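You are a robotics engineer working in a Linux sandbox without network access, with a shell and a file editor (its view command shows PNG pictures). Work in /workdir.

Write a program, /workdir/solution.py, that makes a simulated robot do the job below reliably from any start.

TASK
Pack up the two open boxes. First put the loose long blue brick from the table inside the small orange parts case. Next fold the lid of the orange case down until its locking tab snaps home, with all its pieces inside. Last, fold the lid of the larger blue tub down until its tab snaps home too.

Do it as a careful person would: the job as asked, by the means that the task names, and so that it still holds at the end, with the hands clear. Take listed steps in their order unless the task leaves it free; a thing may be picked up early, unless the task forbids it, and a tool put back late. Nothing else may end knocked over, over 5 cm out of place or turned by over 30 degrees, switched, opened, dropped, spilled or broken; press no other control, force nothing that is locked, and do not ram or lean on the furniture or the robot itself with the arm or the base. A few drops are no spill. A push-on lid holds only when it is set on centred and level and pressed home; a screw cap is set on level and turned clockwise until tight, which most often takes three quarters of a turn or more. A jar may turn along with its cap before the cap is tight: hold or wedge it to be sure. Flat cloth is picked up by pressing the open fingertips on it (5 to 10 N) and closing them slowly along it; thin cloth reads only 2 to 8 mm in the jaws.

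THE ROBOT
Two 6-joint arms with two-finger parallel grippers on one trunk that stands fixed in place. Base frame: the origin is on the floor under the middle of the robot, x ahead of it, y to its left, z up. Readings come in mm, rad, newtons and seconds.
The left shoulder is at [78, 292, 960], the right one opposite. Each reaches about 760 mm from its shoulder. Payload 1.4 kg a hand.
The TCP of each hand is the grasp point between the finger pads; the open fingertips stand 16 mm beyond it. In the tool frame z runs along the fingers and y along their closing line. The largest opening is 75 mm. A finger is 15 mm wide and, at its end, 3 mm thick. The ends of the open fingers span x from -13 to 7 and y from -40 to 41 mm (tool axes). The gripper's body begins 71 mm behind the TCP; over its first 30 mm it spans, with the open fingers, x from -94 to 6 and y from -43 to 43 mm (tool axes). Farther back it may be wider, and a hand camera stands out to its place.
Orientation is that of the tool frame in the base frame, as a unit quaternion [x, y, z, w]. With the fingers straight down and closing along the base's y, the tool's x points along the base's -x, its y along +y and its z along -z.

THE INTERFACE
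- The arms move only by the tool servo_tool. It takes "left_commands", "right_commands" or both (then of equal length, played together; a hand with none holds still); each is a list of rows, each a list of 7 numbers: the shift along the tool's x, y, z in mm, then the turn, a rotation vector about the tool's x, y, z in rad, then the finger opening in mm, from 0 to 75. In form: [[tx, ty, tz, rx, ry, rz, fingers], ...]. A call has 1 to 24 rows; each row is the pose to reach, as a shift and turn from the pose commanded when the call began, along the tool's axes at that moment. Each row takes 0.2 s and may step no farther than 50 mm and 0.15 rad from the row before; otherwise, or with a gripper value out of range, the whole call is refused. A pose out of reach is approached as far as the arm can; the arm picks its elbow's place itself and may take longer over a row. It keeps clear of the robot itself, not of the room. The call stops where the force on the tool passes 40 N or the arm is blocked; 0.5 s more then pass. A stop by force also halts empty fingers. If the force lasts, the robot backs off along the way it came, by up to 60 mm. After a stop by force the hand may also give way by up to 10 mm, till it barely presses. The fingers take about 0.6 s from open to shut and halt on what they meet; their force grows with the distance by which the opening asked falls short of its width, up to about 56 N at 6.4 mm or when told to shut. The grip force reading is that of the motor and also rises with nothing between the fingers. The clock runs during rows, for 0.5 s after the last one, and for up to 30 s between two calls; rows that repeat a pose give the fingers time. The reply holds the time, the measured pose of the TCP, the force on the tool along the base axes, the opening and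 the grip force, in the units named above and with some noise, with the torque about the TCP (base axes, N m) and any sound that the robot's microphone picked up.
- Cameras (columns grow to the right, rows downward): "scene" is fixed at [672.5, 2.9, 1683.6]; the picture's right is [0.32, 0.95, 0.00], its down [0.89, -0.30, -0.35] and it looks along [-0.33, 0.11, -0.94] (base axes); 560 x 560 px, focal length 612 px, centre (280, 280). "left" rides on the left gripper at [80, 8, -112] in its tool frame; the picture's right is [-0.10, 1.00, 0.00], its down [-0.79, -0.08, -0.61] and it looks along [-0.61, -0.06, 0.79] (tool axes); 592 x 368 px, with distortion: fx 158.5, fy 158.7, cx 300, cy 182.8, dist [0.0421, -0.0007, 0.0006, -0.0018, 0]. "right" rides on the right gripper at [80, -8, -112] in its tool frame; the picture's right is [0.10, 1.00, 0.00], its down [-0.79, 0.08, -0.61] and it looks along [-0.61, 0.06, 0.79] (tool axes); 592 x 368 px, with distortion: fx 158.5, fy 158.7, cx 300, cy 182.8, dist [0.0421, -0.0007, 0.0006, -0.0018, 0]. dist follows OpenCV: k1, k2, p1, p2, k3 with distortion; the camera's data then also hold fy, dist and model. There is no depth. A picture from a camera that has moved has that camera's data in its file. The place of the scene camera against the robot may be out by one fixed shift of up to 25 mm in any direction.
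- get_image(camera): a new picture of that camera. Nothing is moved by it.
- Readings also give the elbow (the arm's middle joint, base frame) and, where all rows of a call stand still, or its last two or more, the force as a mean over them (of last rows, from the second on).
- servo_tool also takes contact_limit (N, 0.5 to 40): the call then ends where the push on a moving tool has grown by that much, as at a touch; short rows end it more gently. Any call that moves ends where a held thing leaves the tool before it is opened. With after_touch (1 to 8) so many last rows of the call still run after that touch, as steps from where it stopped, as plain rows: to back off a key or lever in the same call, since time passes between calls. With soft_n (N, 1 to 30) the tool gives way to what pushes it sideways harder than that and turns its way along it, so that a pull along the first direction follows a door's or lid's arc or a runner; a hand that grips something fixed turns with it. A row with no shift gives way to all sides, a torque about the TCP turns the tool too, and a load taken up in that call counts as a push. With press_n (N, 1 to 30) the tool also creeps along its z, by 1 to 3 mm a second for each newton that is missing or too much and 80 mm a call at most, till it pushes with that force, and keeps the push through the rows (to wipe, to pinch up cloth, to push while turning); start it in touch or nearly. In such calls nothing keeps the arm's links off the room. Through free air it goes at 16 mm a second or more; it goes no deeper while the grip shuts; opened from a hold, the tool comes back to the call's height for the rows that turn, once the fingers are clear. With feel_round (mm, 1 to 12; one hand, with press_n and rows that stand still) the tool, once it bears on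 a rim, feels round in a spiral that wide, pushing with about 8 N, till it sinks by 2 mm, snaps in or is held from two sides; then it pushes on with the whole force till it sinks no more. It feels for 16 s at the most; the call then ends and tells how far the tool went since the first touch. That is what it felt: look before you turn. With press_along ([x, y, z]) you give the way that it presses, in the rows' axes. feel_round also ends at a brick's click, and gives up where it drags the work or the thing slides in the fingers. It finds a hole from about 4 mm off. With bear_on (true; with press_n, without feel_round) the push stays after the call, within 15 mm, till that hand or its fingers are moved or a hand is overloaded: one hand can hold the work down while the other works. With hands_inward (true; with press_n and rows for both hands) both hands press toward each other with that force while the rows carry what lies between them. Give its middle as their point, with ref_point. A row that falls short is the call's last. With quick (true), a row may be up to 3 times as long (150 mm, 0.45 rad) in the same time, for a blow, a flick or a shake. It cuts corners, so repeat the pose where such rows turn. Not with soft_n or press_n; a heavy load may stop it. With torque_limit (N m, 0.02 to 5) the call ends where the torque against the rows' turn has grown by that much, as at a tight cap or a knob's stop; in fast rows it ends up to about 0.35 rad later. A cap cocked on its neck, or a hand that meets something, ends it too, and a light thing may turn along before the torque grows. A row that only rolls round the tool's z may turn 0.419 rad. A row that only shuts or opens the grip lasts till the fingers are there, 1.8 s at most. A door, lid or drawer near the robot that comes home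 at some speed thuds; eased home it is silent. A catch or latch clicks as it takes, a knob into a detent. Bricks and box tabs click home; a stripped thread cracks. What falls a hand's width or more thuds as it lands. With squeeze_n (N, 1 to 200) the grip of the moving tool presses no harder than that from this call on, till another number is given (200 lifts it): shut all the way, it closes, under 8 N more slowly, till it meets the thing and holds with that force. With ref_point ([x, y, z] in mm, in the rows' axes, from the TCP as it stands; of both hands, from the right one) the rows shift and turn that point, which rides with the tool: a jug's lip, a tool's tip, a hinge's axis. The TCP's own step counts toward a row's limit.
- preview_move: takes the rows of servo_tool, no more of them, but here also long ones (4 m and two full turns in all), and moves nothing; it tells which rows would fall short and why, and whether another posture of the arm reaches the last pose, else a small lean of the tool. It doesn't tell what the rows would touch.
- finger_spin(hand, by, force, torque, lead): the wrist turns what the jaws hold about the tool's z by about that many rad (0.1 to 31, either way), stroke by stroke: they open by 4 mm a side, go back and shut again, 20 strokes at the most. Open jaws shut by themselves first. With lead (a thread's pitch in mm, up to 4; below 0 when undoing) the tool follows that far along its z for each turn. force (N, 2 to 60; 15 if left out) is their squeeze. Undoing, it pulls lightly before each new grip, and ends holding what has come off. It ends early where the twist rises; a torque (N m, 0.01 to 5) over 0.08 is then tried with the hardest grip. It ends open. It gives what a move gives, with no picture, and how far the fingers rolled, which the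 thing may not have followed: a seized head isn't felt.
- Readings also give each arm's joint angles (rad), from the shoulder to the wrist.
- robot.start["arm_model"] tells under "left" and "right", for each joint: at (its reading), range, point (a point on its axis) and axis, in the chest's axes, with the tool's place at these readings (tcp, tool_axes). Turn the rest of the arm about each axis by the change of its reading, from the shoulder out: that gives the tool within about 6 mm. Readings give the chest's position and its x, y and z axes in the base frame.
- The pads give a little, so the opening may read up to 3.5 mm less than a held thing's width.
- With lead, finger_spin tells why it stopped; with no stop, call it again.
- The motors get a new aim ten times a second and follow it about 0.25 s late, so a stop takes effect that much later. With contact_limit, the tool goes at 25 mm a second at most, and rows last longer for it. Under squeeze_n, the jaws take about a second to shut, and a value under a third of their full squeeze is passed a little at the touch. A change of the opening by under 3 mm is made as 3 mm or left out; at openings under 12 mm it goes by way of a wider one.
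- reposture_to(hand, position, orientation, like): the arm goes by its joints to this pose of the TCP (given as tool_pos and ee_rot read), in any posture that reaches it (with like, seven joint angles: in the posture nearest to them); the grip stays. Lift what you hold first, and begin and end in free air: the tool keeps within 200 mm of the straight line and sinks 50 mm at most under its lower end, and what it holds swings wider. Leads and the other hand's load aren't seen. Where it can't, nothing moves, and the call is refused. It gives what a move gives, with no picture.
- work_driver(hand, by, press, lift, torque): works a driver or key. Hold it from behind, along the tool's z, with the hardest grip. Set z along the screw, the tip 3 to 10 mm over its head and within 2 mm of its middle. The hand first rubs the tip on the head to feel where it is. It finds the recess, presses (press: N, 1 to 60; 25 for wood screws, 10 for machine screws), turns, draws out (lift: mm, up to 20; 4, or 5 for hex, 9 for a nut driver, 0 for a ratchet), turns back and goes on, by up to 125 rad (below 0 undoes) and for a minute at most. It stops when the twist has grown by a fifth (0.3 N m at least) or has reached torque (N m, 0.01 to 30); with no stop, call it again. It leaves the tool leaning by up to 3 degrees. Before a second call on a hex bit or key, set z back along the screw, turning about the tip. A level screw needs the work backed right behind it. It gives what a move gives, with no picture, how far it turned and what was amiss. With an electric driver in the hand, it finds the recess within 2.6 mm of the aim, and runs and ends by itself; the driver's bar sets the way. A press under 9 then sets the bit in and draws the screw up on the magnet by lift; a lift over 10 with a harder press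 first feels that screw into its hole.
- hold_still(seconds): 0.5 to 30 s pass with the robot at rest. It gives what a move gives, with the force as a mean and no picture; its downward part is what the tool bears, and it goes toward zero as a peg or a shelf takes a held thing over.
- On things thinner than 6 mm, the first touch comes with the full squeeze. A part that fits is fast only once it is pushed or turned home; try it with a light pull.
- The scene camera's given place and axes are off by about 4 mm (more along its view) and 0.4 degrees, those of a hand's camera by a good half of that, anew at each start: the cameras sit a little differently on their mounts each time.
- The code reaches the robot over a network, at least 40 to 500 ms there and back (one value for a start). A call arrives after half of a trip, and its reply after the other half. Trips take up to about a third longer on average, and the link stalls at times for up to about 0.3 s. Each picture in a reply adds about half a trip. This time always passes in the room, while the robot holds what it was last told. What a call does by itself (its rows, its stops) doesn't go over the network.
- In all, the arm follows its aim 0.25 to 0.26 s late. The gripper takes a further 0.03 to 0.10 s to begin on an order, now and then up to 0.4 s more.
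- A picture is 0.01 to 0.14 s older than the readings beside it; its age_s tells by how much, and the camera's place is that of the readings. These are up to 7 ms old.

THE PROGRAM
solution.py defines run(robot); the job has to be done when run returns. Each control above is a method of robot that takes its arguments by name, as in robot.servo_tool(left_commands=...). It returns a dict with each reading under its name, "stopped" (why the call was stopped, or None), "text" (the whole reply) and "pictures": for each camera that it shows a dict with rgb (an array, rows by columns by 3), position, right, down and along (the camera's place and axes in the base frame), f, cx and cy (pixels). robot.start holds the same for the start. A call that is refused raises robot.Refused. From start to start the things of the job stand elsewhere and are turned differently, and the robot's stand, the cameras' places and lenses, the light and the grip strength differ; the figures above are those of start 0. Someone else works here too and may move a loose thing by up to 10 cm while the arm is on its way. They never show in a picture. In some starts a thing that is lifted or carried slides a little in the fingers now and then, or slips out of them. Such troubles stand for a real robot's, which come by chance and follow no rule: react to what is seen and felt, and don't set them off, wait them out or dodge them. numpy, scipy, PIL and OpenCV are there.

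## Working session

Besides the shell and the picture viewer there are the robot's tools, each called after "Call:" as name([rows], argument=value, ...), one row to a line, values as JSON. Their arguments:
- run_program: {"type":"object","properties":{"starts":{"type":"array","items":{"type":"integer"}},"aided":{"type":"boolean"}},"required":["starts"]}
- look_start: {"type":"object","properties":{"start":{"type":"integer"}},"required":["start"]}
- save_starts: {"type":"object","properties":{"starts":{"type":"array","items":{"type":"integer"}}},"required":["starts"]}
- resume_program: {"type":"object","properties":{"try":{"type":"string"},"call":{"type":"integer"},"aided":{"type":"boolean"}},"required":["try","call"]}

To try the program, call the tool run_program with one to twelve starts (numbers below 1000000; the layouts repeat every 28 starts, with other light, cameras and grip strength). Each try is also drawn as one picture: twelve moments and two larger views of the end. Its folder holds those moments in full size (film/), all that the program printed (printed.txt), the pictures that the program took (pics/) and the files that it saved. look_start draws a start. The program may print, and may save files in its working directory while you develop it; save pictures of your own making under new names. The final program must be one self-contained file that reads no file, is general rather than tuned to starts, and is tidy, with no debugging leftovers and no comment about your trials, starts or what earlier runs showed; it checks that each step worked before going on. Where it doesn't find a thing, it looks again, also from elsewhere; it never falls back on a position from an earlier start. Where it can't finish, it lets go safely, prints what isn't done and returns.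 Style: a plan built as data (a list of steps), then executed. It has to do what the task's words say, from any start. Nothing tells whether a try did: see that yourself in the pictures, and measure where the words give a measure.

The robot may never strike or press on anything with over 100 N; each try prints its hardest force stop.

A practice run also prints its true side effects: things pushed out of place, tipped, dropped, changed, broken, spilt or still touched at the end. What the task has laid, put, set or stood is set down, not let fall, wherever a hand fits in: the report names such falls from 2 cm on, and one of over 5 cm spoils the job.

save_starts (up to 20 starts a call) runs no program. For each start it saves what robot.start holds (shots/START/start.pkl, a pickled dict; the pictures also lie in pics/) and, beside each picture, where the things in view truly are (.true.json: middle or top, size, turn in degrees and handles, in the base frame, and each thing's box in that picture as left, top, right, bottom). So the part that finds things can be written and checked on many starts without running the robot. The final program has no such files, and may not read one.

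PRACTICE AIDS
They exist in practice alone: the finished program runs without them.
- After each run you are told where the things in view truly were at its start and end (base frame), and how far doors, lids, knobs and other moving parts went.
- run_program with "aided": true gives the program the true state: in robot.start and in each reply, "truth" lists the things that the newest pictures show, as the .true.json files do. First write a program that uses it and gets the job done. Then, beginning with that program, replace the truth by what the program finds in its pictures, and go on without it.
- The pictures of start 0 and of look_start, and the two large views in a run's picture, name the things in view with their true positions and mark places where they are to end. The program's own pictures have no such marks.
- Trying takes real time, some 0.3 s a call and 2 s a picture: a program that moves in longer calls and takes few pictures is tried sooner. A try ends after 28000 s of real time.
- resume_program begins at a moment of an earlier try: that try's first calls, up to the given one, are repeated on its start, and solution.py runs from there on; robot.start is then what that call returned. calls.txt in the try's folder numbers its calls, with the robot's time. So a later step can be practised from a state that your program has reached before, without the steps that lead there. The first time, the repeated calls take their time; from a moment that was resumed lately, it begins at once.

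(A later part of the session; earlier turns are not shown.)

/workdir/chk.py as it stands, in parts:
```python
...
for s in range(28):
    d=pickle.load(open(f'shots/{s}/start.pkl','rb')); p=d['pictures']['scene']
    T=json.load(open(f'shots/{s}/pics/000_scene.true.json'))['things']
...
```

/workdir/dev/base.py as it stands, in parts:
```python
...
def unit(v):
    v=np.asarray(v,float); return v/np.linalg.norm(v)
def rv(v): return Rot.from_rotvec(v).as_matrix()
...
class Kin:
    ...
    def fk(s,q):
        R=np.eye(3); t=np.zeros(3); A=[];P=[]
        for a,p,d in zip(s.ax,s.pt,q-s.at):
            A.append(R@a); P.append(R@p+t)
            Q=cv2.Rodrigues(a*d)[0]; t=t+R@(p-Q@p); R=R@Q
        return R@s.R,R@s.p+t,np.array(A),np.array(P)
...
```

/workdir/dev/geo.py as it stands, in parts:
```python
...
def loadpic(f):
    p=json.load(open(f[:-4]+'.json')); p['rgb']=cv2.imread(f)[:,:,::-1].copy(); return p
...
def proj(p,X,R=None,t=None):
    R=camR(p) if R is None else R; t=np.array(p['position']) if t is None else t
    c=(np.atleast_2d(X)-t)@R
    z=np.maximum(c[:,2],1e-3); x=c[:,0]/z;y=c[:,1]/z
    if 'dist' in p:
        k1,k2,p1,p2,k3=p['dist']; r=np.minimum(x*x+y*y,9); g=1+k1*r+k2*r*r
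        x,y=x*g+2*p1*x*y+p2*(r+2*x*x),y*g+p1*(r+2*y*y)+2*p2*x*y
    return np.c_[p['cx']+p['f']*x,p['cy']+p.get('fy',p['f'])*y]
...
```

View /workdir/v/a.jpg

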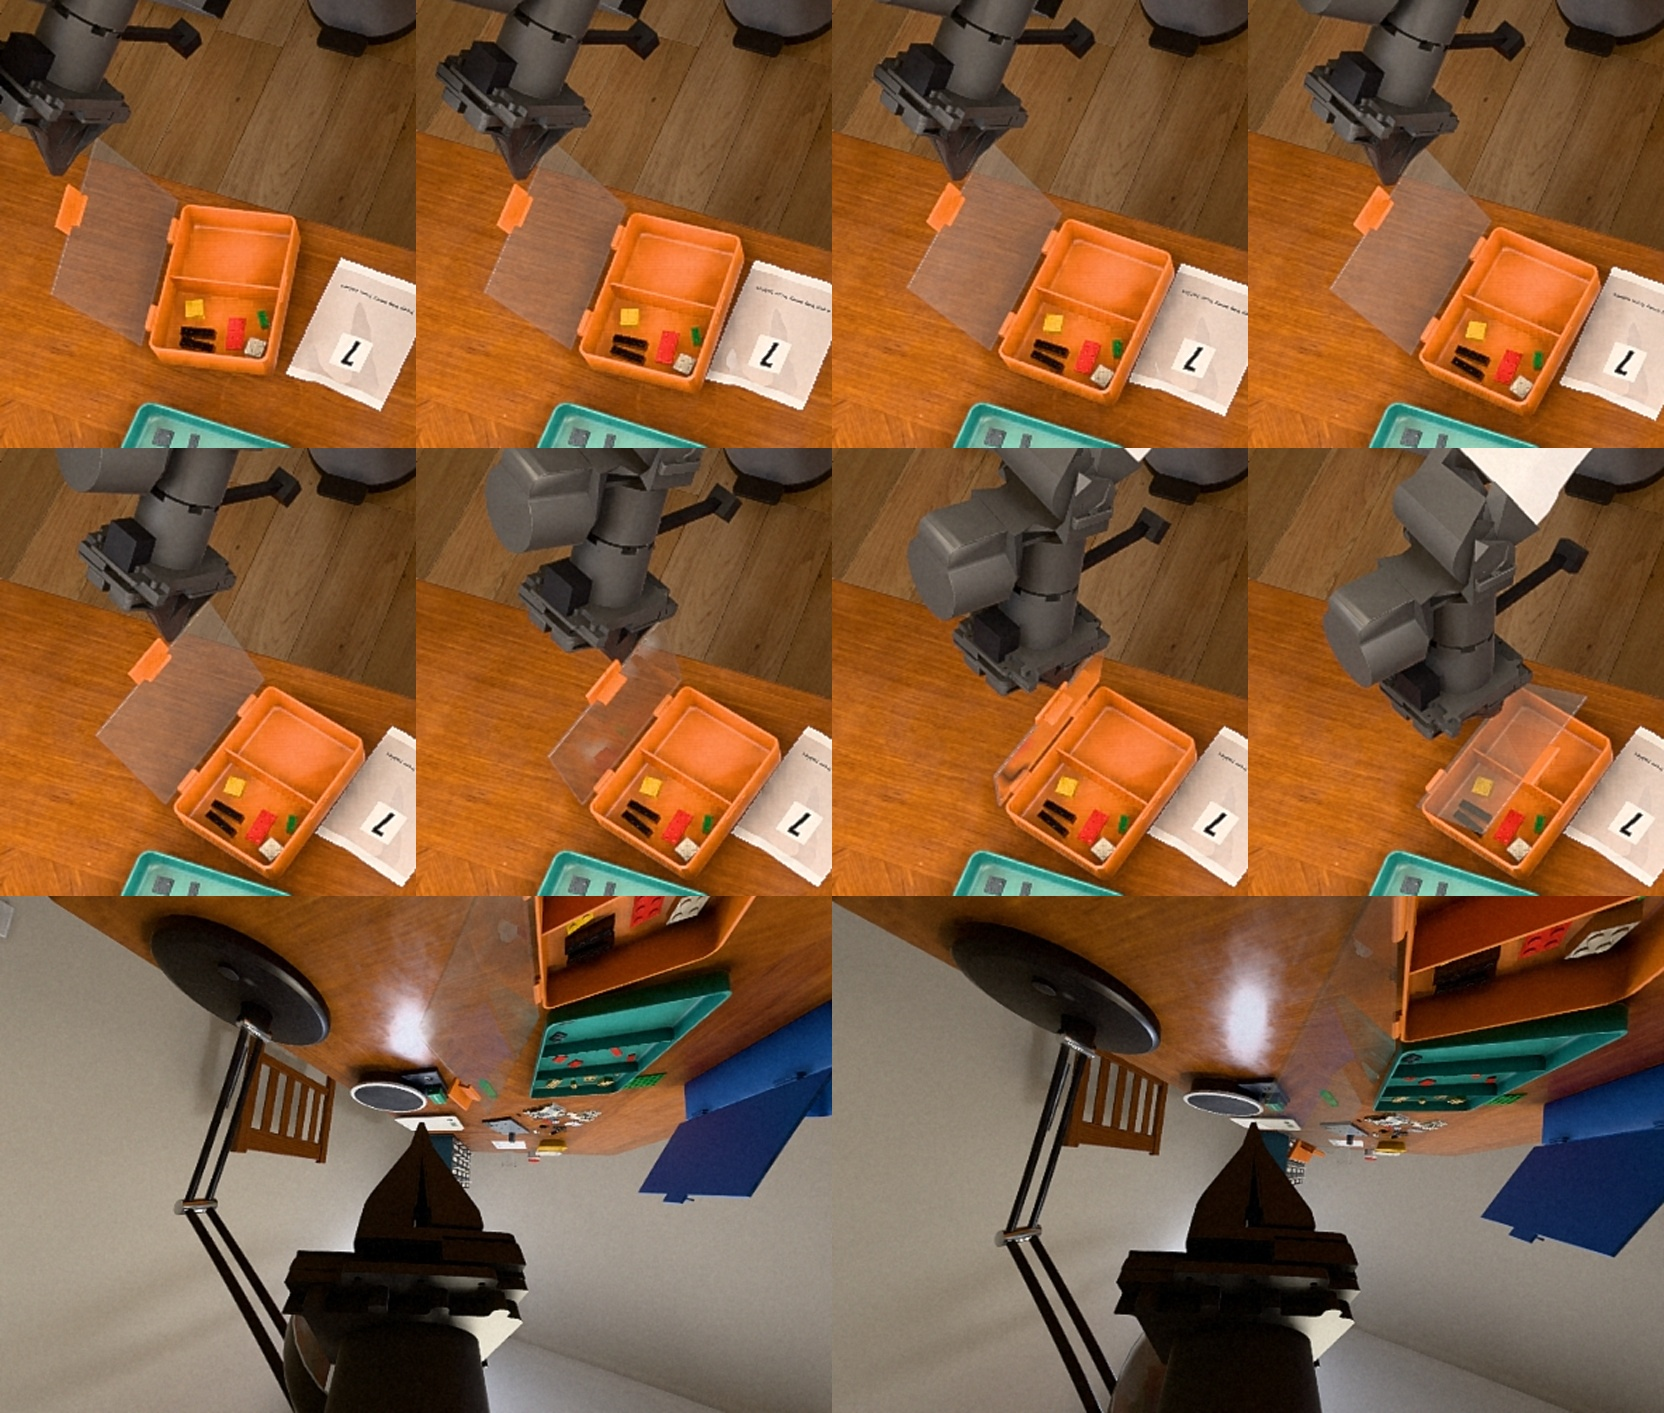

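```bash
cd /workdir; cat > t.py <<'E'
import sys; sys.path.insert(0,'dev'); from base import *; from geo import *
log=pickle.load(open('runs/004_start4/log.pkl','rb')); st=pickle.load(open('shots/4/start.pkl','rb'))
K={s:Kin(st,s) for s in('left','right')}
idx=[0,1,3,4,5,6]
def spheres(k,q,op):
    R,p,A,P=k.fk(q); h=op/2
    T=[]
    for s in(-1,1):
        T+=[(-3,s*(h+2),9,8),(-7,s*(h+5),-10,12),(-12,s*(h+9),-32,17),(-18,s*(h+13),-56,21)]
        T+=[(-15,s*28,-86,24),(-45,s*28,-86,24),(-74,s*28,-86,24)]
    T+=[(-44,0,-125,34),(-44,0,-166,36),(15,0,-135,14),(45,0,-128,14),(85,0,-120,24)]
    T=np.array(T,float); C=list(T[:,:3]@R.T+p); r=list(T[:,3])
    W=p+R@[-44,0,-166.4]; f=unit(P[4]-W)
    C+=[W+f*55,(P[3]+W)/2+f*45,P[3]]; r+=[42,40,42]
    for t in(.2,.4,.6,.8,1): C.append(P[3]+(P[2]-P[3])*t); r.append(45)
    return np.array(C),np.array(r)
ims=[];last=None
for tag,side,R,p,r in log:
    if side!='pic': last=(tag,side,r); continue
    if R=='scene' and (last[0],last[1]) in[('th70','right'),('th10','right'),('th85','left'),('press5','right')]:
        pic=r['pictures']['scene']; im=cv2.resize(pic['rgb'][:,:,::-1],None,fx=3,fy=3,interpolation=cv2.INTER_CUBIC)
        im=(255*(im/255.)**.6).astype(np.uint8)
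        q=np.array(last[2][last[1]+'_joint angles'])[idx]; C,rad=spheres(K[last[1]],q,0)
        uv=proj(pic,C)*3; z=(C-pic['position'])@pic['along']
        for a,b,c in zip(uv,rad,z): cv2.circle(im,tuple(a.astype(int)),int(3*b*pic['f']/c),(0,255,0),1,cv2.LINE_AA)
        c=uv[14]; M=np.array([[1,0,350-c[0]],[0,1,350-c[1]]]); ims.append(cv2.warpAffine(im,M,(700,700)))
cv2.imwrite('v/a.jpg',np.vstack([np.hstack(ims[:2]),np.hstack(ims[2:])]))
for tag,side,R,p,r in log[:8]:
    if side=='right':
        C,rad=spheres(K[side],np.array(r[side+'_joint angles'])[idx],0); d=np.linalg.norm(C-[710,-268,1107],axis=1)-rad-62; print(tag,d.min(),d.argmin(),C[d.argmin()])
E
python3 t.py
```

```text
over -7.604018953148838 6 [ 650.57966311 -307.29193329 1074.2693204 ]
behind 4.256896650607146 19 [ 610.02283826 -306.52454359 1091.50863645]
th105 24.644588689679523 19 [ 584.55739368 -287.86222105 1086.52868121]
```

View /workdir/v/a.jpg

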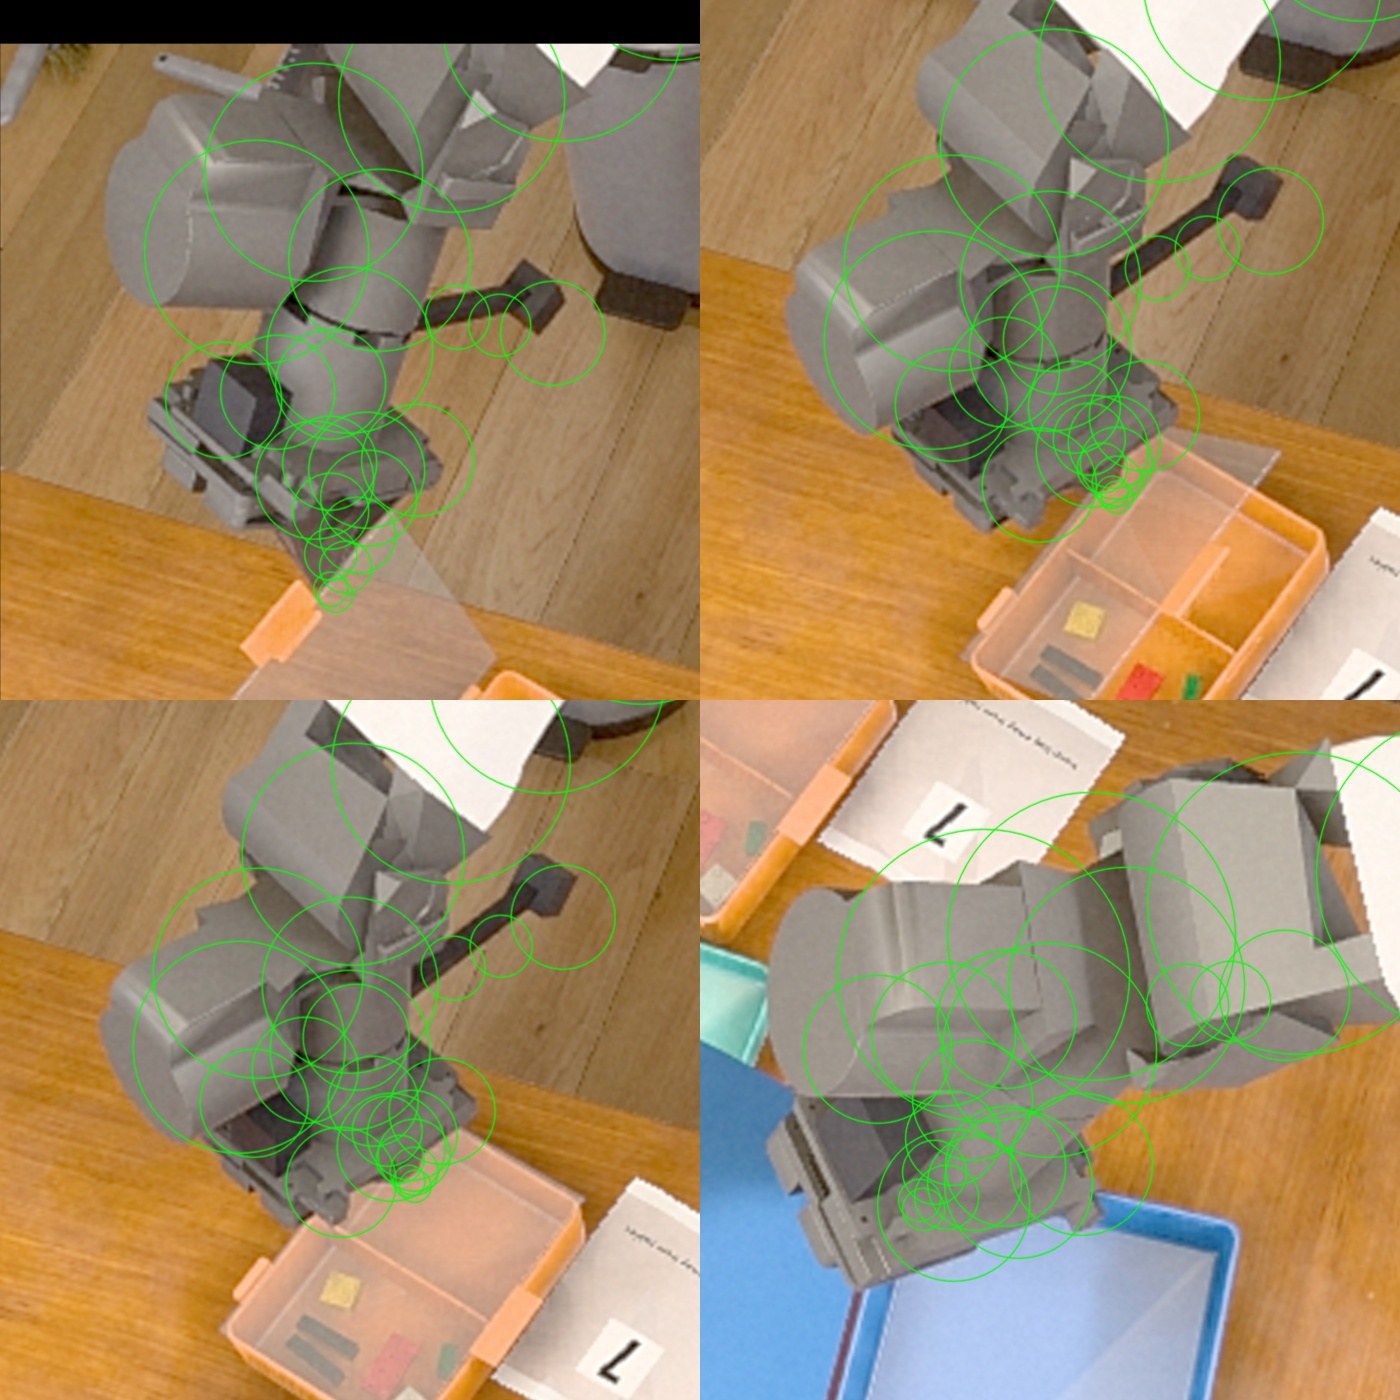

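```bash
cd /workdir; cat > t.py <<'E'
import sys; sys.path.insert(0,'dev'); from geo import *
def rectify(p,org,ex,ey,w,h,k):
    X,Y=np.meshgrid(np.arange(-w,w,1/k),np.arange(-h,h,1/k))
    uv=proj(p,org+X.reshape(-1,1)*ex+Y.reshape(-1,1)*ey).reshape(*X.shape,2).astype(np.float32)-.5
    im=cv2.remap(p['rgb'][:,:,::-1].copy(),uv[...,0],uv[...,1],cv2.INTER_CUBIC)
    for x in range(-w//10*10,w,10):
        for y in range(-h//10*10,h,10): cv2.circle(im,(int((x+w)*k),int((y+h)*k)),2 if x%50 or y%50 else 4,(0,255,0),-1)
    return im
out=[]
for s in (22,24,23):
    p=loadpic(f'shots/{s}/pics/000_scene.png'); T={t['name']:t for t in json.load(open(f'shots/{s}/pics/000_scene.true.json'))['things']}
    row=[]
    for n,z,w,k in(('parts case',800,100,3),('spares tub',832,120,2.5)):
        R=rv([0,0,np.radians(T[n]['yaw'])]); piv=np.array(T['lid of the '+n]['pivot']); c=np.array(T[n]['centre']); c[2]=z
        row.append(rectify(p,c,R[:,0],R[:,1],w,int(w*.75),k))
    n='parts case'; R=rv([0,0,np.radians(T[n]['yaw'])]); piv=np.array(T['lid of the '+n]['pivot']); e=R@[0,.4226,.9063]
    row.append(rectify(p,piv+e*70,R[:,0],e,100,75,3))
    out.append(np.hstack(row))
cv2.imwrite('v/a.jpg',np.vstack(out))
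E
python3 t.py
```

```text
(no output)
```

View /workdir/v/a.jpg

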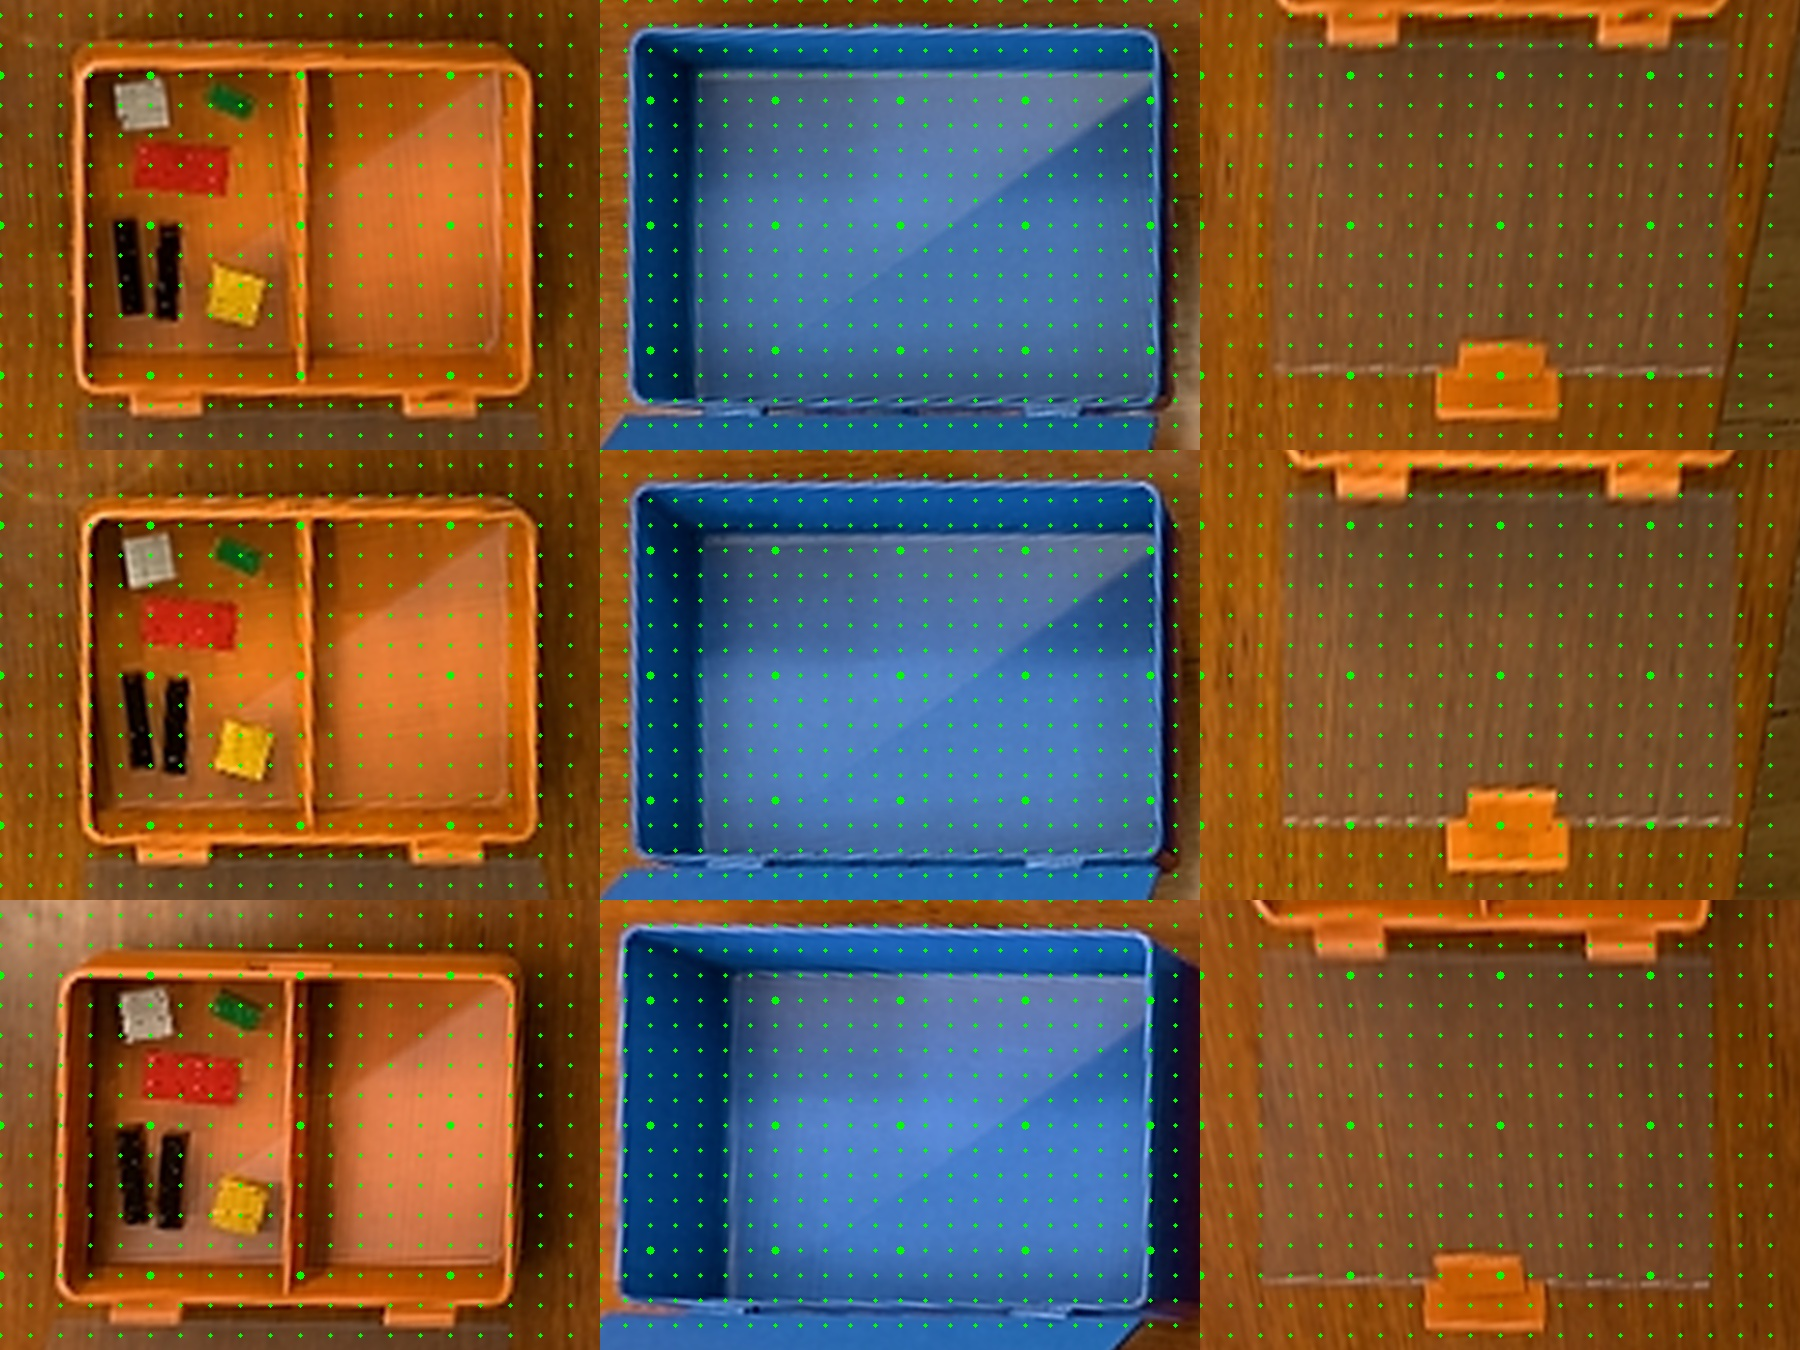

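```bash
cd /workdir; mkdir -p src; cat > src/a_head.py <<'E'
"""Put the loose brick into the orange case, then shut the case and the blue tub.

The scene camera finds the things, the hand cameras tie them to the hands. The
boxes are light and their hinges stiff, so a lid is pinched by its side edge and
turned about its hinge, then laid down and pressed home at its tab.
Units are mm, N and degrees; poses are (rotation matrix, position) in the base frame.
"""
import itertools
from dataclasses import dataclass, replace

import cv2
import numpy as np
from scipy.optimize import least_squares

UP = np.array([0.0, 0.0, 1.0])
TABLE = 760.0
BRICK = np.array([32.0, 16.0, 10.0])
LID_OPEN = 115.0


class Failed(Exception):
    """A step did not work."""


# ---------------------------------------------------------------- geometry

def unit(v):
    return np.asarray(v, float) / np.linalg.norm(v)


def turn(rotvec):
    return cv2.Rodrigues(np.asarray(rotvec, float))[0]


def rotvec(R):
    return Rotation.from_matrix(R).as_rotvec()


def heading(angle):
    return np.array([np.cos(np.radians(angle)), np.sin(np.radians(angle)), 0.0])


def bearing(v):
    return float(np.degrees(np.arctan2(v[1], v[0])))


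def wrap(angle, period=360.0):
    return (angle + period / 2) % period - period / 2


def grid(*axes):
    return np.array(list(itertools.product(*axes)), float)


@dataclass(frozen=True)
class Box:
    """A hinged box. Its own x runs along the hinge, its y toward the hinge."""
    name: str
    half: tuple
    height: float
    hues: tuple
    divided: bool
    centre: np.ndarray = None
    yaw: float = 0.0
    lid: float = LID_OPEN

    @property
    def axes(self):
        return turn(UP * np.radians(self.yaw))

    @property
    def lid_length(self):
        return 2 * self.half[1] + 3

    def world(self, points):
        return np.asarray(points, float) @ self.axes.T + self.centre

    def lid_axes(self, angle):
        """Columns: along the hinge, from the free edge to the hinge, out of the lid's top."""
        return self.axes @ turn([-np.radians(angle), 0, 0])

    def on_lid(self, points, angle):
        """Points given as (along the hinge, out from the hinge, above the lid)."""
        hinge = self.world([0, self.half[1] + 3, self.height + 2])
        return (np.asarray(points, float) * [1, -1, 1]) @ self.lid_axes(angle).T + hinge

    def rim(self, spacing=5.0):
        """Points along the middle of the rim, and its direction at each."""
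        a, b, z = self.half[0] - 1, self.half[1] - 1, self.height
        along, across = (np.linspace(9 - h, h - 9, int(2 * h / spacing)) for h in (a, b))
        first = grid(along, [-b, b], [z])
        second = grid([-a, 0, a] if self.divided else [-a, a], across, [z])
        ways = np.repeat(np.eye(3)[:2], [len(first), len(second)], axis=0)
        return self.world(np.vstack([first, second])), ways @ self.axes.T


CASE = Box("orange case", (75.0, 55.0), 40.0, (5, 42), True)
TUB = Box("blue tub", (105.0, 75.0), 72.0, (195, 255), False)


@dataclass(frozen=True)
class Brick:
    centre: np.ndarray
    yaw: float
    size: np.ndarray

E
sed -i 's/^from scipy.optimize import least_squares/from scipy.optimize import least_squares\nfrom scipy.spatial.transform import Rotation/' src/a_head.py
cat > src/b_see.py <<'E'

# ---------------------------------------------------------------- seeing

class View:
    """A picture with the pose and lens of its camera."""

    def __init__(self, picture):
        self.rgb = np.asarray(picture["rgb"], np.float32)
        axes = np.column_stack([picture["right"], picture["down"], picture["along"]])
        self.R = Rotation.from_matrix(axes).as_matrix()
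        self.p = np.array(picture["position"], float)
        self.focal = np.array([picture["f"], picture.get("fy", picture["f"])], float)
        self.middle = np.array([picture["cx"], picture["cy"]], float) - 0.5
        self.dist = np.array(picture.get("dist", np.zeros(5)), float)

    def pixels(self, local):
        """Pixels of points that are given in the camera's axes."""
        xy = local[..., :2] / np.maximum(local[..., 2:], 1.0)
        x, y = xy[..., 0], xy[..., 1]
        k1, k2, p1, p2, k3 = self.dist
        r = np.minimum(x * x + y * y, 9.0)
        gain = 1 + r * (k1 + r * (k2 + r * k3))
        bent = [x * gain + 2 * p1 * x * y + p2 * (r + 2 * x * x),
                y * gain + 2 * p2 * x * y + p1 * (r + 2 * y * y)]
        return np.stack(bent, -1) * self.focal + self.middle

    def project(self, points):
        return self.pixels((np.asarray(points, float) - self.p) @ self.R)

    def on_level(self, uv, z):
        """Where the rays through these pixels meet the height z."""
        flat = (np.asarray(uv, float) - self.middle) / self.focal
        flat = cv2.undistortPoints(flat.reshape(-1, 1, 2), np.eye(3), self.dist).reshape(-1, 2)
        rays = np.column_stack([flat, np.ones(len(flat))]) @ self.R.T
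        return self.p + rays * ((z - self.p[2]) / np.minimum(rays[:, 2:], -0.02))

    def inside(self, uv, margin=2):
        return np.all((uv > margin) & (uv < np.array(self.rgb.shape[1::-1]) - 1 - margin), axis=-1)

    def coloured(self, hues, saturation=0.3):
        hsv = cv2.cvtColor(cv2.GaussianBlur(self.rgb, (0, 0), 0.7) / 255, cv2.COLOR_RGB2HSV)
        return ((hsv[..., 0] > hues[0]) & (hsv[..., 0] < hues[1])
                & (hsv[..., 1] > saturation) & (hsv[..., 2] > 0.1)).astype(np.float32)

    def brightness(self):
        return np.log(self.rgb.mean(axis=2) + 15)


def sample(image, uv, outside=0.0):
    """The image's values at an array of pixels."""
    where = np.clip(uv, -9, 9999).astype(np.float32)
    where = where.reshape(len(where), -1, 2)
    values = cv2.remap(image, where, None, cv2.INTER_LINEAR, borderValue=(outside,) * 3)
    return values.reshape(uv.shape[:-1] + image.shape[2:])


def ridges(brightness, sigma=1.0):
    """Second derivatives (xx, xy, yy), positive on thin bright lines."""
    smooth = cv2.GaussianBlur(brightness, (0, 0), sigma)
    return np.dstack([cv2.Sobel(smooth, cv2.CV_32F, 2 - k, k) / -4 for k in range(3)])


def saturate(ridge):
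    return np.maximum(ridge, 0) / (np.abs(ridge) + 0.03)


def search_rim(view, box):
    """The best place and yaw (up to half a turn) for the box's rim anywhere on the table."""
    step, n = 1.5, 720
    middle = np.array([520.0, 0.0, TABLE + box.height])
    offsets = (np.dstack([*np.meshgrid(np.arange(n), np.arange(n)), np.full((n, n), n // 2)]) - n // 2) * step
    uv = view.project(middle + offsets)
    top = np.dstack([sample(view.brightness(), uv), sample(view.coloured(box.hues), uv), view.inside(uv, 4)])
    a, b = (int(round((h - 1) / step)) for h in box.half)
    best = (-1.0, None)
    for yaw in np.arange(0, 180, 2.0):
        spin = cv2.getRotationMatrix2D((n // 2, n // 2), yaw, 1)
        light, colour, seen = cv2.split(cv2.warpAffine(top.astype(np.float32), spin, (n, n)))
        lines = saturate(ridges(light)[..., ::2]) * colour[..., None]
        lines = np.where(seen[..., None] > 0.99, lines, 0.25).astype(np.float32)
        across = cv2.blur(lines[..., 0], (1, 2 * b - 10))
        along = cv2.blur(lines[..., 1], (2 * a - 10, 1))
        sides = [np.roll(along, s, 0) for s in (-b, b)]
        sides += [np.roll(across, s, 1) for s in ((-a, 0, a) if box.divided else (-a, a))]
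        filled = cv2.blur(colour + 0.7 * (1 - seen), (2 * a, 2 * b))
        score = sum(sides) / len(sides) * np.minimum(filled / 0.7, 1) ** 2
        row, col = np.unravel_index(np.argmax(score), score.shape)
        if score[row, col] > best[0]:
            spot = middle + turn(UP * np.radians(yaw)) @ offsets[row, col]
            best = (score[row, col], replace(box, centre=spot - UP * box.height, yaw=yaw))
    return best[1]


def rim_match(view, box, to_camera, spread, hidden=None):
    """Fit the box's rim to the thin bright lines of a picture.

    to_camera(x, points) puts points in the camera's axes for each row x of unknowns,
    which are expected within spread. Gives the best x and the share of the rim found.
    """
    points, ways = box.rim()
    curve = ridges(view.brightness())
    colour = cv2.dilate(view.coloured(box.hues, 0.2), np.ones((3, 3)))
    blind = np.zeros_like(colour) if hidden is None else hidden.astype(np.float32)

    def outline(x, every=1):
        uv = view.pixels(to_camera(x, points[::every]))
        way = view.pixels(to_camera(x, (points + ways)[::every])) - uv
        return uv, way[..., ::-1] * [1, -1] / (np.linalg.norm(way, axis=-1, keepdims=True) + 1e-9)

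    def strength(h, nx, ny):
        return saturate(h[..., 0] * nx * nx + 2 * h[..., 1] * nx * ny + h[..., 2] * ny * ny)

    def settle(x):
        for reach in (3.0, 2.0, 1.5):
            uv, normal = (a[0] for a in outline(x[None]))
            steps = np.linspace(-reach, reach, 25)
            probes = uv[:, None] + normal[:, None] * steps[:, None]
            found = strength(sample(curve, probes), normal[:, :1], normal[:, 1:]) * sample(colour * (1 - blind), probes)
            peak = np.argmax(found * np.exp(-0.3 * (steps / reach) ** 2), axis=1)
            weight = found[np.arange(len(uv)), peak] * (peak % 24 > 0)
            aims = uv + normal * steps[peak, None]
            x = least_squares(
                lambda x: np.r_[weight * np.sum((view.pixels(to_camera(x[None], points))[0] - aims) * normal, 1),
                                0.5 * x / spread], x, x_scale=spread, loss="soft_l1", f_scale=0.5).x
        uv, normal = (a[0] for a in outline(x[None]))
        seen = view.inside(uv) & (sample(blind, uv) < 0.5)
        found = strength(sample(curve, uv), *normal.T) * sample(colour, uv)
        return np.where(seen, found, 0.25).mean(), np.sum(seen & (found > 0.25)) / max(seen.sum(), len(uv) / 2), x

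    angles = np.arange(12) * np.pi / 12
    lines = [np.where(blind > 0, 0.2, strength(curve, np.cos(t), np.sin(t)) * colour).astype(np.float32) for t in angles]
    rng = np.random.default_rng(0)
    tries = rng.normal(size=(12000, len(spread))) * spread
    height, width = colour.shape
    for slack in (5, 4, 3, 2, 2, 1, 1, 1):
        disc = cv2.getStructuringElement(cv2.MORPH_ELLIPSE, (2 * slack - 1,) * 2)
        wide = np.stack([cv2.GaussianBlur(cv2.dilate(m, disc), (0, 0), 0.5 * slack) for m in lines])
        uv, normal = outline(tries, 2)
        kind = np.round(np.arctan2(normal[..., 1], normal[..., 0]) * 12 / np.pi).astype(int) % 12
        col, row = np.moveaxis(np.clip(np.round(uv), 0, [width - 1, height - 1]).astype(int), -1, 0)
        score = np.where(view.inside(uv), wide[kind, row, col], 0.2).mean(axis=1)
        best = tries[np.argsort(0.002 * np.sum((tries / spread) ** 2, axis=1) - score)[:120]]
        jitter = rng.multivariate_normal(np.zeros(len(spread)), np.cov(best.T), 4000) * 0.5
        tries = np.vstack([best, best[rng.integers(len(best), size=len(jitter))] + jitter])
    _, share, x = max((settle(x) for x in best[:3]), key=lambda fit: fit[0])
    return x, share


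def track_box(view, box, spread=(6.0, 6.0, 2.0)):
    """The box as the scene camera shows it near the given place, and the share of its rim found."""
    def to_camera(x, points):
        spins = Rotation.from_rotvec(np.radians(x[:, 2:]) * UP).as_matrix()
        moved = (points - box.centre) @ spins.transpose(0, 2, 1) + box.centre + (x * [1, 1, 0])[:, None]
        return (moved - view.p) @ view.R

    x, share = rim_match(view, box, to_camera, np.array(spread))
    return replace(box, centre=box.centre + x * [1, 1, 0], yaw=box.yaw + x[2]), share


def standing_out(view, box, part, beside):
    """How clearly a part has the box's colour while the places on both sides of it differ."""
    smooth = np.log(view.rgb + 20)
    uv = view.project(part)
    if not view.inside(uv).all():
        return 0.0
    own = sample(smooth, uv).mean(axis=0)
    others = [np.linalg.norm(sample(smooth, view.project(b)).mean(axis=0) - own) for b in beside]
    return min(others) * sample(view.coloured(box.hues), uv).mean()


def tab_sign(view, box, angle):
    """How clearly the picture shows the lid's tab where it is with the lid at this angle."""
    patch = grid([-4, 0, 4], box.lid_length + np.array([4, 7, 10]), [0])
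    return standing_out(view, box, box.on_lid(patch * [3.5, 1, 1], angle),
                        [box.on_lid(patch + [s, 0, 0], angle) for s in (-30, 30)])


def hinge_sign(view, box):
    """How clearly the picture shows the open lid or its knuckles on the box's hinge side."""
    if not box.divided:
        band = box.on_lid(grid(np.linspace(-0.9, 0.9, 9) * box.half[0], [110, 125, 140], [0]), LID_OPEN)
        return sample(view.coloured(box.hues), view.project(band), 0.5).mean()
    patch = grid([-3, 0, 3], box.half[1] + np.array([3.0, 4.0]), [box.height + 3])
    knuckles = [standing_out(view, box, box.world(patch + [s * 45, 0, 0]),
                             [box.world(patch + [s * x, 0, 0]) for x in (25, 65)]) for s in (-1, 1)]
    return sum(knuckles) + max(tab_sign(view, box, LID_OPEN + d) for d in (-2, 0, 2))


def find_box(view, box):
    """The open box, searched all over the table, and the share of its rim found."""
    found, share = track_box(view, search_rim(view, box), (2.0, 2.0, 1.0))
    return max((replace(found, yaw=wrap(found.yaw + d)) for d in (0, 180)), key=lambda b: hinge_sign(view, b)), share

E
cat > t.py <<'E'
import sys,time,json,pickle,glob
exec(open('src/a_head.py').read()+open('src/b_see.py').read())
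for s in sorted(int(f.split('/')[1]) for f in glob.glob('shots/*')):
    d=pickle.load(open(f'shots/{s}/start.pkl','rb')); v=View(d['pictures']['scene'])
    T={t['name']:t for t in json.load(open(f'shots/{s}/pics/000_scene.true.json'))['things']}
    t0=time.time(); o=f'{s:3d}'
    for B,n in((CASE,'parts case'),(TUB,'spares tub')):
        b,sh=find_box(v,B); L=T['lid of the '+n]; yaw=T[n]['yaw'] if n in T else -135
        o+=f" | {np.round(b.on_lid([0,0,0],0)-L['pivot'])[:2]!s:12} {wrap(b.yaw-yaw):6.1f} sh={sh:.2f} hinge {hinge_sign(v,b):.2f} vs {hinge_sign(v,replace(b,yaw=b.yaw+180)):.2f}"
    print(o,round(time.time()-t0,1))
E
python3 t.py
```

```text
  0 | [ 0. -2.]       1.0 sh=1.00 hinge 4.16 vs 0.17 | [-4.  4.]       0.2 sh=0.94 hinge 1.00 vs 0.09 8.9
  1 | [-1. -1.]      -0.6 sh=1.00 hinge 3.47 vs 0.31 | [1. 4.]        -0.3 sh=0.96 hinge 1.00 vs 0.00 9.0
  2 | [  4. -11.]    -0.4 sh=0.99 hinge 2.69 vs 0.36 | [ 5. -8.]      -0.2 sh=0.95 hinge 1.00 vs 0.02 8.6
  3 | [11. 10.]      -0.3 sh=1.00 hinge 2.95 vs 0.21 | [12. 12.]      -0.4 sh=0.94 hinge 1.00 vs 0.09 8.6
  4 | [ 3. -6.]       0.1 sh=1.00 hinge 2.71 vs 0.60 | [ 1. -2.]      -0.1 sh=0.99 hinge 1.00 vs 0.22 8.5
  5 | [-1.  1.]       0.3 sh=1.00 hinge 2.52 vs 0.23 | [-2.  4.]      -0.3 sh=0.97 hinge 1.00 vs 0.24 9.3
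  6 | [ 2. -6.]       0.2 sh=0.99 hinge 1.77 vs 0.33 | [ 1. -3.]       0.1 sh=1.00 hinge 0.94 vs 0.17 9.9
  7 | [11.  4.]      -0.0 sh=1.00 hinge 3.54 vs 0.34 | [11.  9.]      -0.1 sh=0.94 hinge 1.00 vs 0.06 8.7
  8 | [ 6. -5.]      -0.3 sh=1.00 hinge 2.26 vs 0.32 | [-77.  89.]  -179.5 sh=0.36 hinge 0.00 vs 0.00 8.7
  9 | [ -4. -10.]    -0.2 sh=1.00 hinge 2.72 vs 0.40 | [-3. -5.]      -0.4 sh=0.95 hinge 1.00 vs 0.00 7.7
 10 | [4. 6.]         0.0 sh=1.00 hinge 3.02 vs 0.11 | [ 3. 16.]      -0.1 sh=0.87 hinge 1.00 vs 0.00 6.9
 11 | [-2. -3.]       0.7 sh=1.00 hinge 3.53 vs 0.10 | [-6.  3.]       0.3 sh=0.94 hinge 1.00 vs 0.09 9.0
 12 | [ 1. -1.]       0.7 sh=1.00 hinge 2.66 vs 0.31 | [-3.  3.]       0.6 sh=0.97 hinge 1.00 vs 0.00 9.1
 13 | [-2. -7.]       0.0 sh=1.00 hinge 3.91 vs 0.40 | [-3.  2.]       0.6 sh=0.80 hinge 1.00 vs 0.00 8.4
 14 | [-10.   2.]    -0.4 sh=1.00 hinge 2.75 vs 0.36 | [-12.  77.]    90.6 sh=0.64 hinge 0.13 vs 0.00 9.1
 15 | [  2. -11.]    -0.1 sh=0.98 hinge 0.87 vs 0.16 | [ 1. -6.]       0.1 sh=0.92 hinge 1.00 vs 0.00 8.5
 16 | [ 9. -1.]       0.3 sh=0.99 hinge 2.86 vs 0.46 | [6. 2.]        -0.2 sh=1.00 hinge 1.00 vs 0.22 8.0
 17 | [2. 2.]         0.4 sh=1.00 hinge 2.24 vs 0.49 | [-1.  4.]       0.2 sh=0.89 hinge 1.00 vs 0.00 8.7
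 18 | [  6. -10.]    -0.4 sh=1.00 hinge 4.31 vs 0.27 | [ 6. -3.]      -0.4 sh=0.89 hinge 1.00 vs 0.00 6.8
 19 | [ 7. -1.]      -0.0 sh=0.91 hinge 2.68 vs 0.37 | [ 7. 10.]      -0.4 sh=0.71 hinge 1.00 vs 0.00 7.1
 20 | [-6. -7.]      -0.3 sh=0.99 hinge 3.45 vs 0.23 | [-86.  85.]   179.4 sh=0.41 hinge 0.00 vs 0.00 7.9
 21 | [-10.   0.]    -0.4 sh=1.00 hinge 4.27 vs 0.77 | [-9.  9.]      -0.4 sh=0.51 hinge 1.00 vs 0.09 7.5
 22 | [ 2. -1.]       0.2 sh=1.00 hinge 2.93 vs 0.44 | [1. 2.]         0.0 sh=0.93 hinge 1.00 vs 0.00 9.0
 23 | [9. 0.]         0.7 sh=1.00 hinge 2.98 vs 0.45 | [4. 6.]         0.6 sh=0.96 hinge 1.00 vs 0.00 9.4
 24 | [ 0. -4.]      -0.2 sh=1.00 hinge 3.56 vs 0.43 | [1. 0.]        -0.2 sh=0.96 hinge 1.00 vs 0.00 9.4
 25 | [-0. -3.]       0.7 sh=1.00 hinge 3.33 vs 0.68 | [-4.  2.]       0.6 sh=0.91 hinge 1.00 vs 0.00 8.3
 26 | [ 15. -14.]     0.1 sh=0.97 hinge 2.40 vs 0.12 | [14. -7.]      -0.0 sh=0.99 hinge 1.00 vs 0.00 9.2
 27 | [6. 2.]         0.1 sh=1.00 hinge 3.87 vs 0.76 | [ 6. 10.]       0.2 sh=0.94 hinge 1.00 vs 0.00 10.1
```

```bash
cd /workdir; python3 - <<'E'
s=open('src/b_see.py').read()
s=s.replace("""        across = cv2.blur(lines[..., 0], (1, 2 * b - 10))
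        along = cv2.blur(lines[..., 1], (2 * a - 10, 1))
""","""        across = cv2.blur(cv2.dilate(lines[..., 0], np.ones((1, 3))), (1, 2 * b - 10))
        along = cv2.blur(cv2.dilate(lines[..., 1], np.ones((3, 1))), (2 * a - 10, 1))
        across, along = cv2.dilate(across, np.ones((1, 3))), cv2.dilate(along, np.ones((3, 1)))
""")
s=s.replace("step, n = 1.5, 720","step, n = 1.6, 640").replace("np.arange(0, 180, 2.0)","np.arange(0, 180, 3.0)").replace("np.minimum(filled / 0.7, 1) ** 2","np.minimum(filled / 0.8, 1) ** 2")
s=s.replace('''def track_box(view, box, spread=(6.0, 6.0, 2.0)):
    """The box as the scene camera shows it near the given place, and the share of its rim found."""
    def to_camera(x, points):
        spins = Rotation.from_rotvec(np.radians(x[:, 2:]) * UP).as_matrix()
        moved = (points - box.centre) @ spins.transpose(0, 2, 1) + box.centre + (x * [1, 1, 0])[:, None]
        return (moved - view.p) @ view.R

    x, share = rim_match(view, box, to_camera, np.array(spread))
    return replace(box, centre=box.centre + x * [1, 1, 0], yaw=box.yaw + x[2]), share
''','''def track_box(view, box, shift=8.0, twist=4.0):
    """The box as the scene camera shows it near the given place, and the share of its rim found.

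    Its height is fitted too, as the camera's own height is not known exactly.
    """
    sight = (box.centre - view.p) / (box.centre - view.p)[2]
    moves = np.array([[1, 0, 0], [0, 1, 0], sight])

    def to_camera(x, points):
        spins = Rotation.from_rotvec(np.radians(x[:, 3:]) * UP).as_matrix()
        moved = (points - box.centre) @ spins.transpose(0, 2, 1) + box.centre + (x[:, :3] @ moves)[:, None]
        return (moved - view.p) @ view.R

    x, share = rim_match(view, box, to_camera, np.array([shift, shift, 12.0, twist]))
    return replace(box, centre=box.centre + x[:3] @ moves, yaw=box.yaw + x[3]), share
''').replace("(2.0, 2.0, 1.0))","2.5, 1.5)")
open('src/b_see.py','w').write(s)
E
sed -i 's/\[:2\]!s:12/!s:16/' t.py; python3 t.py
```

```text
  0 | [ 1. -1.  8.]       1.0 sh=1.00 hinge 3.69 vs 0.18 | [-3.  1.  8.]       0.2 sh=0.94 hinge 1.00 vs 0.09 6.5
  1 | [-2.  1.  9.]      -0.6 sh=1.00 hinge 3.39 vs 0.20 | [-0.  2.  8.]      -0.2 sh=0.99 hinge 1.00 vs 0.00 6.6
  2 | [  4. -11.   1.]   -0.3 sh=0.99 hinge 2.67 vs 0.36 | [ 4. -9.  3.]      -0.2 sh=0.95 hinge 1.00 vs 0.03 6.5
  3 | [11. 10.  2.]      -0.2 sh=1.00 hinge 2.82 vs 0.21 | [12. 11.  2.]      -0.3 sh=0.91 hinge 1.00 vs 0.09 5.0
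  4 | [ 3. -2.  8.]       0.1 sh=1.00 hinge 2.69 vs 0.57 | [ 1. -1.  6.]       0.1 sh=1.00 hinge 1.00 vs 0.22 6.7
  5 | [-1.  4.  5.]       0.3 sh=1.00 hinge 2.58 vs 0.24 | [-2.  5.  7.]      -0.0 sh=0.98 hinge 1.00 vs 0.25 5.8
  6 | [ 2. -3.  6.]       0.2 sh=1.00 hinge 1.62 vs 0.32 | [ 1. -3.  4.]       0.1 sh=1.00 hinge 0.94 vs 0.17 6.2
  7 | [11.  5.  7.]      -0.1 sh=1.00 hinge 3.54 vs 0.65 | [11.  7.  8.]      -0.1 sh=0.96 hinge 1.00 vs 0.07 5.9
  8 | [ 6. -5. 16.]      -0.1 sh=1.00 hinge 1.88 vs 0.33 | [ 6. -3. 19.]      -0.3 sh=0.94 hinge 1.00 vs 0.00 5.3
  9 | [ -5. -10.   9.]   -0.2 sh=1.00 hinge 2.43 vs 0.35 | [-4. -9.  8.]      -0.4 sh=0.96 hinge 1.00 vs 0.00 5.0
 10 | [ 3.  6. 15.]       0.0 sh=1.00 hinge 2.74 vs 0.14 | [ 3.  9. 15.]      -0.2 sh=0.84 hinge 1.00 vs 0.00 4.6
 11 | [-1. -1. 10.]       0.8 sh=0.98 hinge 3.15 vs 0.12 | [-5.  0.  9.]       0.4 sh=0.94 hinge 1.00 vs 0.09 6.1
 12 | [ 1. -1.  0.]       0.7 sh=1.00 hinge 2.64 vs 0.30 | [-3.  2.  3.]       0.6 sh=0.98 hinge 1.00 vs 0.00 6.1
 13 | [-3. -3. 15.]       0.1 sh=1.00 hinge 3.52 vs 0.46 | [-5. -2. 17.]       0.3 sh=0.99 hinge 1.00 vs 0.00 6.2
 14 | [-9.  5. 11.]      -0.3 sh=1.00 hinge 2.38 vs 0.38 | [-10.   6.  12.]   -0.0 sh=0.96 hinge 1.00 vs 0.24 6.3
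 15 | [ 1. -9.  8.]      -0.2 sh=0.98 hinge 1.16 vs 0.17 | [ 1. -8.  8.]       0.1 sh=0.99 hinge 1.00 vs 0.00 6.5
 16 | [ 8.  3. 10.]       0.3 sh=1.00 hinge 2.69 vs 0.46 | [6. 3. 8.]          0.1 sh=1.00 hinge 1.00 vs 0.22 6.8
 17 | [1. 1. 4.]          0.4 sh=0.99 hinge 2.13 vs 0.46 | [-1.  3.  1.]       0.3 sh=0.84 hinge 1.00 vs 0.00 6.8
 18 | [ 7. -9. 14.]      -0.4 sh=1.00 hinge 4.13 vs 0.24 | [-78.  78.  14.]  179.4 sh=0.80 hinge 0.00 vs 0.00 6.8
 19 | [ 5. -1. 17.]      -0.1 sh=1.00 hinge 2.61 vs 0.40 | [ 6.  0. 17.]      -0.1 sh=0.95 hinge 1.00 vs 0.00 6.3
 20 | [-4. -5. 17.]      -0.2 sh=0.98 hinge 3.02 vs 0.27 | [-3. -3. 19.]      -0.3 sh=1.00 hinge 1.00 vs 0.00 6.7
 21 | [-8.  2. 14.]      -0.4 sh=1.00 hinge 3.72 vs 0.24 | [-7.  3. 17.]      -0.4 sh=0.94 hinge 1.00 vs 0.09 6.2
 22 | [2. 0. 6.]          0.2 sh=0.99 hinge 2.85 vs 0.52 | [1. 1. 7.]          0.1 sh=0.93 hinge 1.00 vs 0.00 6.5
 23 | [7. 1. 6.]          0.7 sh=0.99 hinge 2.99 vs 0.46 | [ 2.  1. 10.]       0.6 sh=0.98 hinge 1.00 vs 0.00 6.7
 24 | [ 0. -3.  4.]      -0.1 sh=1.00 hinge 3.46 vs 0.33 | [ 1. -1.  6.]      -0.2 sh=0.98 hinge 1.00 vs 0.00 6.1
 25 | [-2. -2.  6.]       0.7 sh=1.00 hinge 3.25 vs 0.72 | [-6. -1.  8.]       0.7 sh=0.94 hinge 1.00 vs 0.00 6.3
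 26 | [ 12. -11.  12.]    0.1 sh=0.96 hinge 2.47 vs 0.16 | [11. -9. 10.]       0.0 sh=1.00 hinge 1.00 vs 0.00 7.0
 27 | [ 5.  4. 16.]       0.2 sh=1.00 hinge 3.54 vs 0.70 | [ 5.  6. 14.]       0.2 sh=1.00 hinge 1.00 vs 0.00 6.4
```

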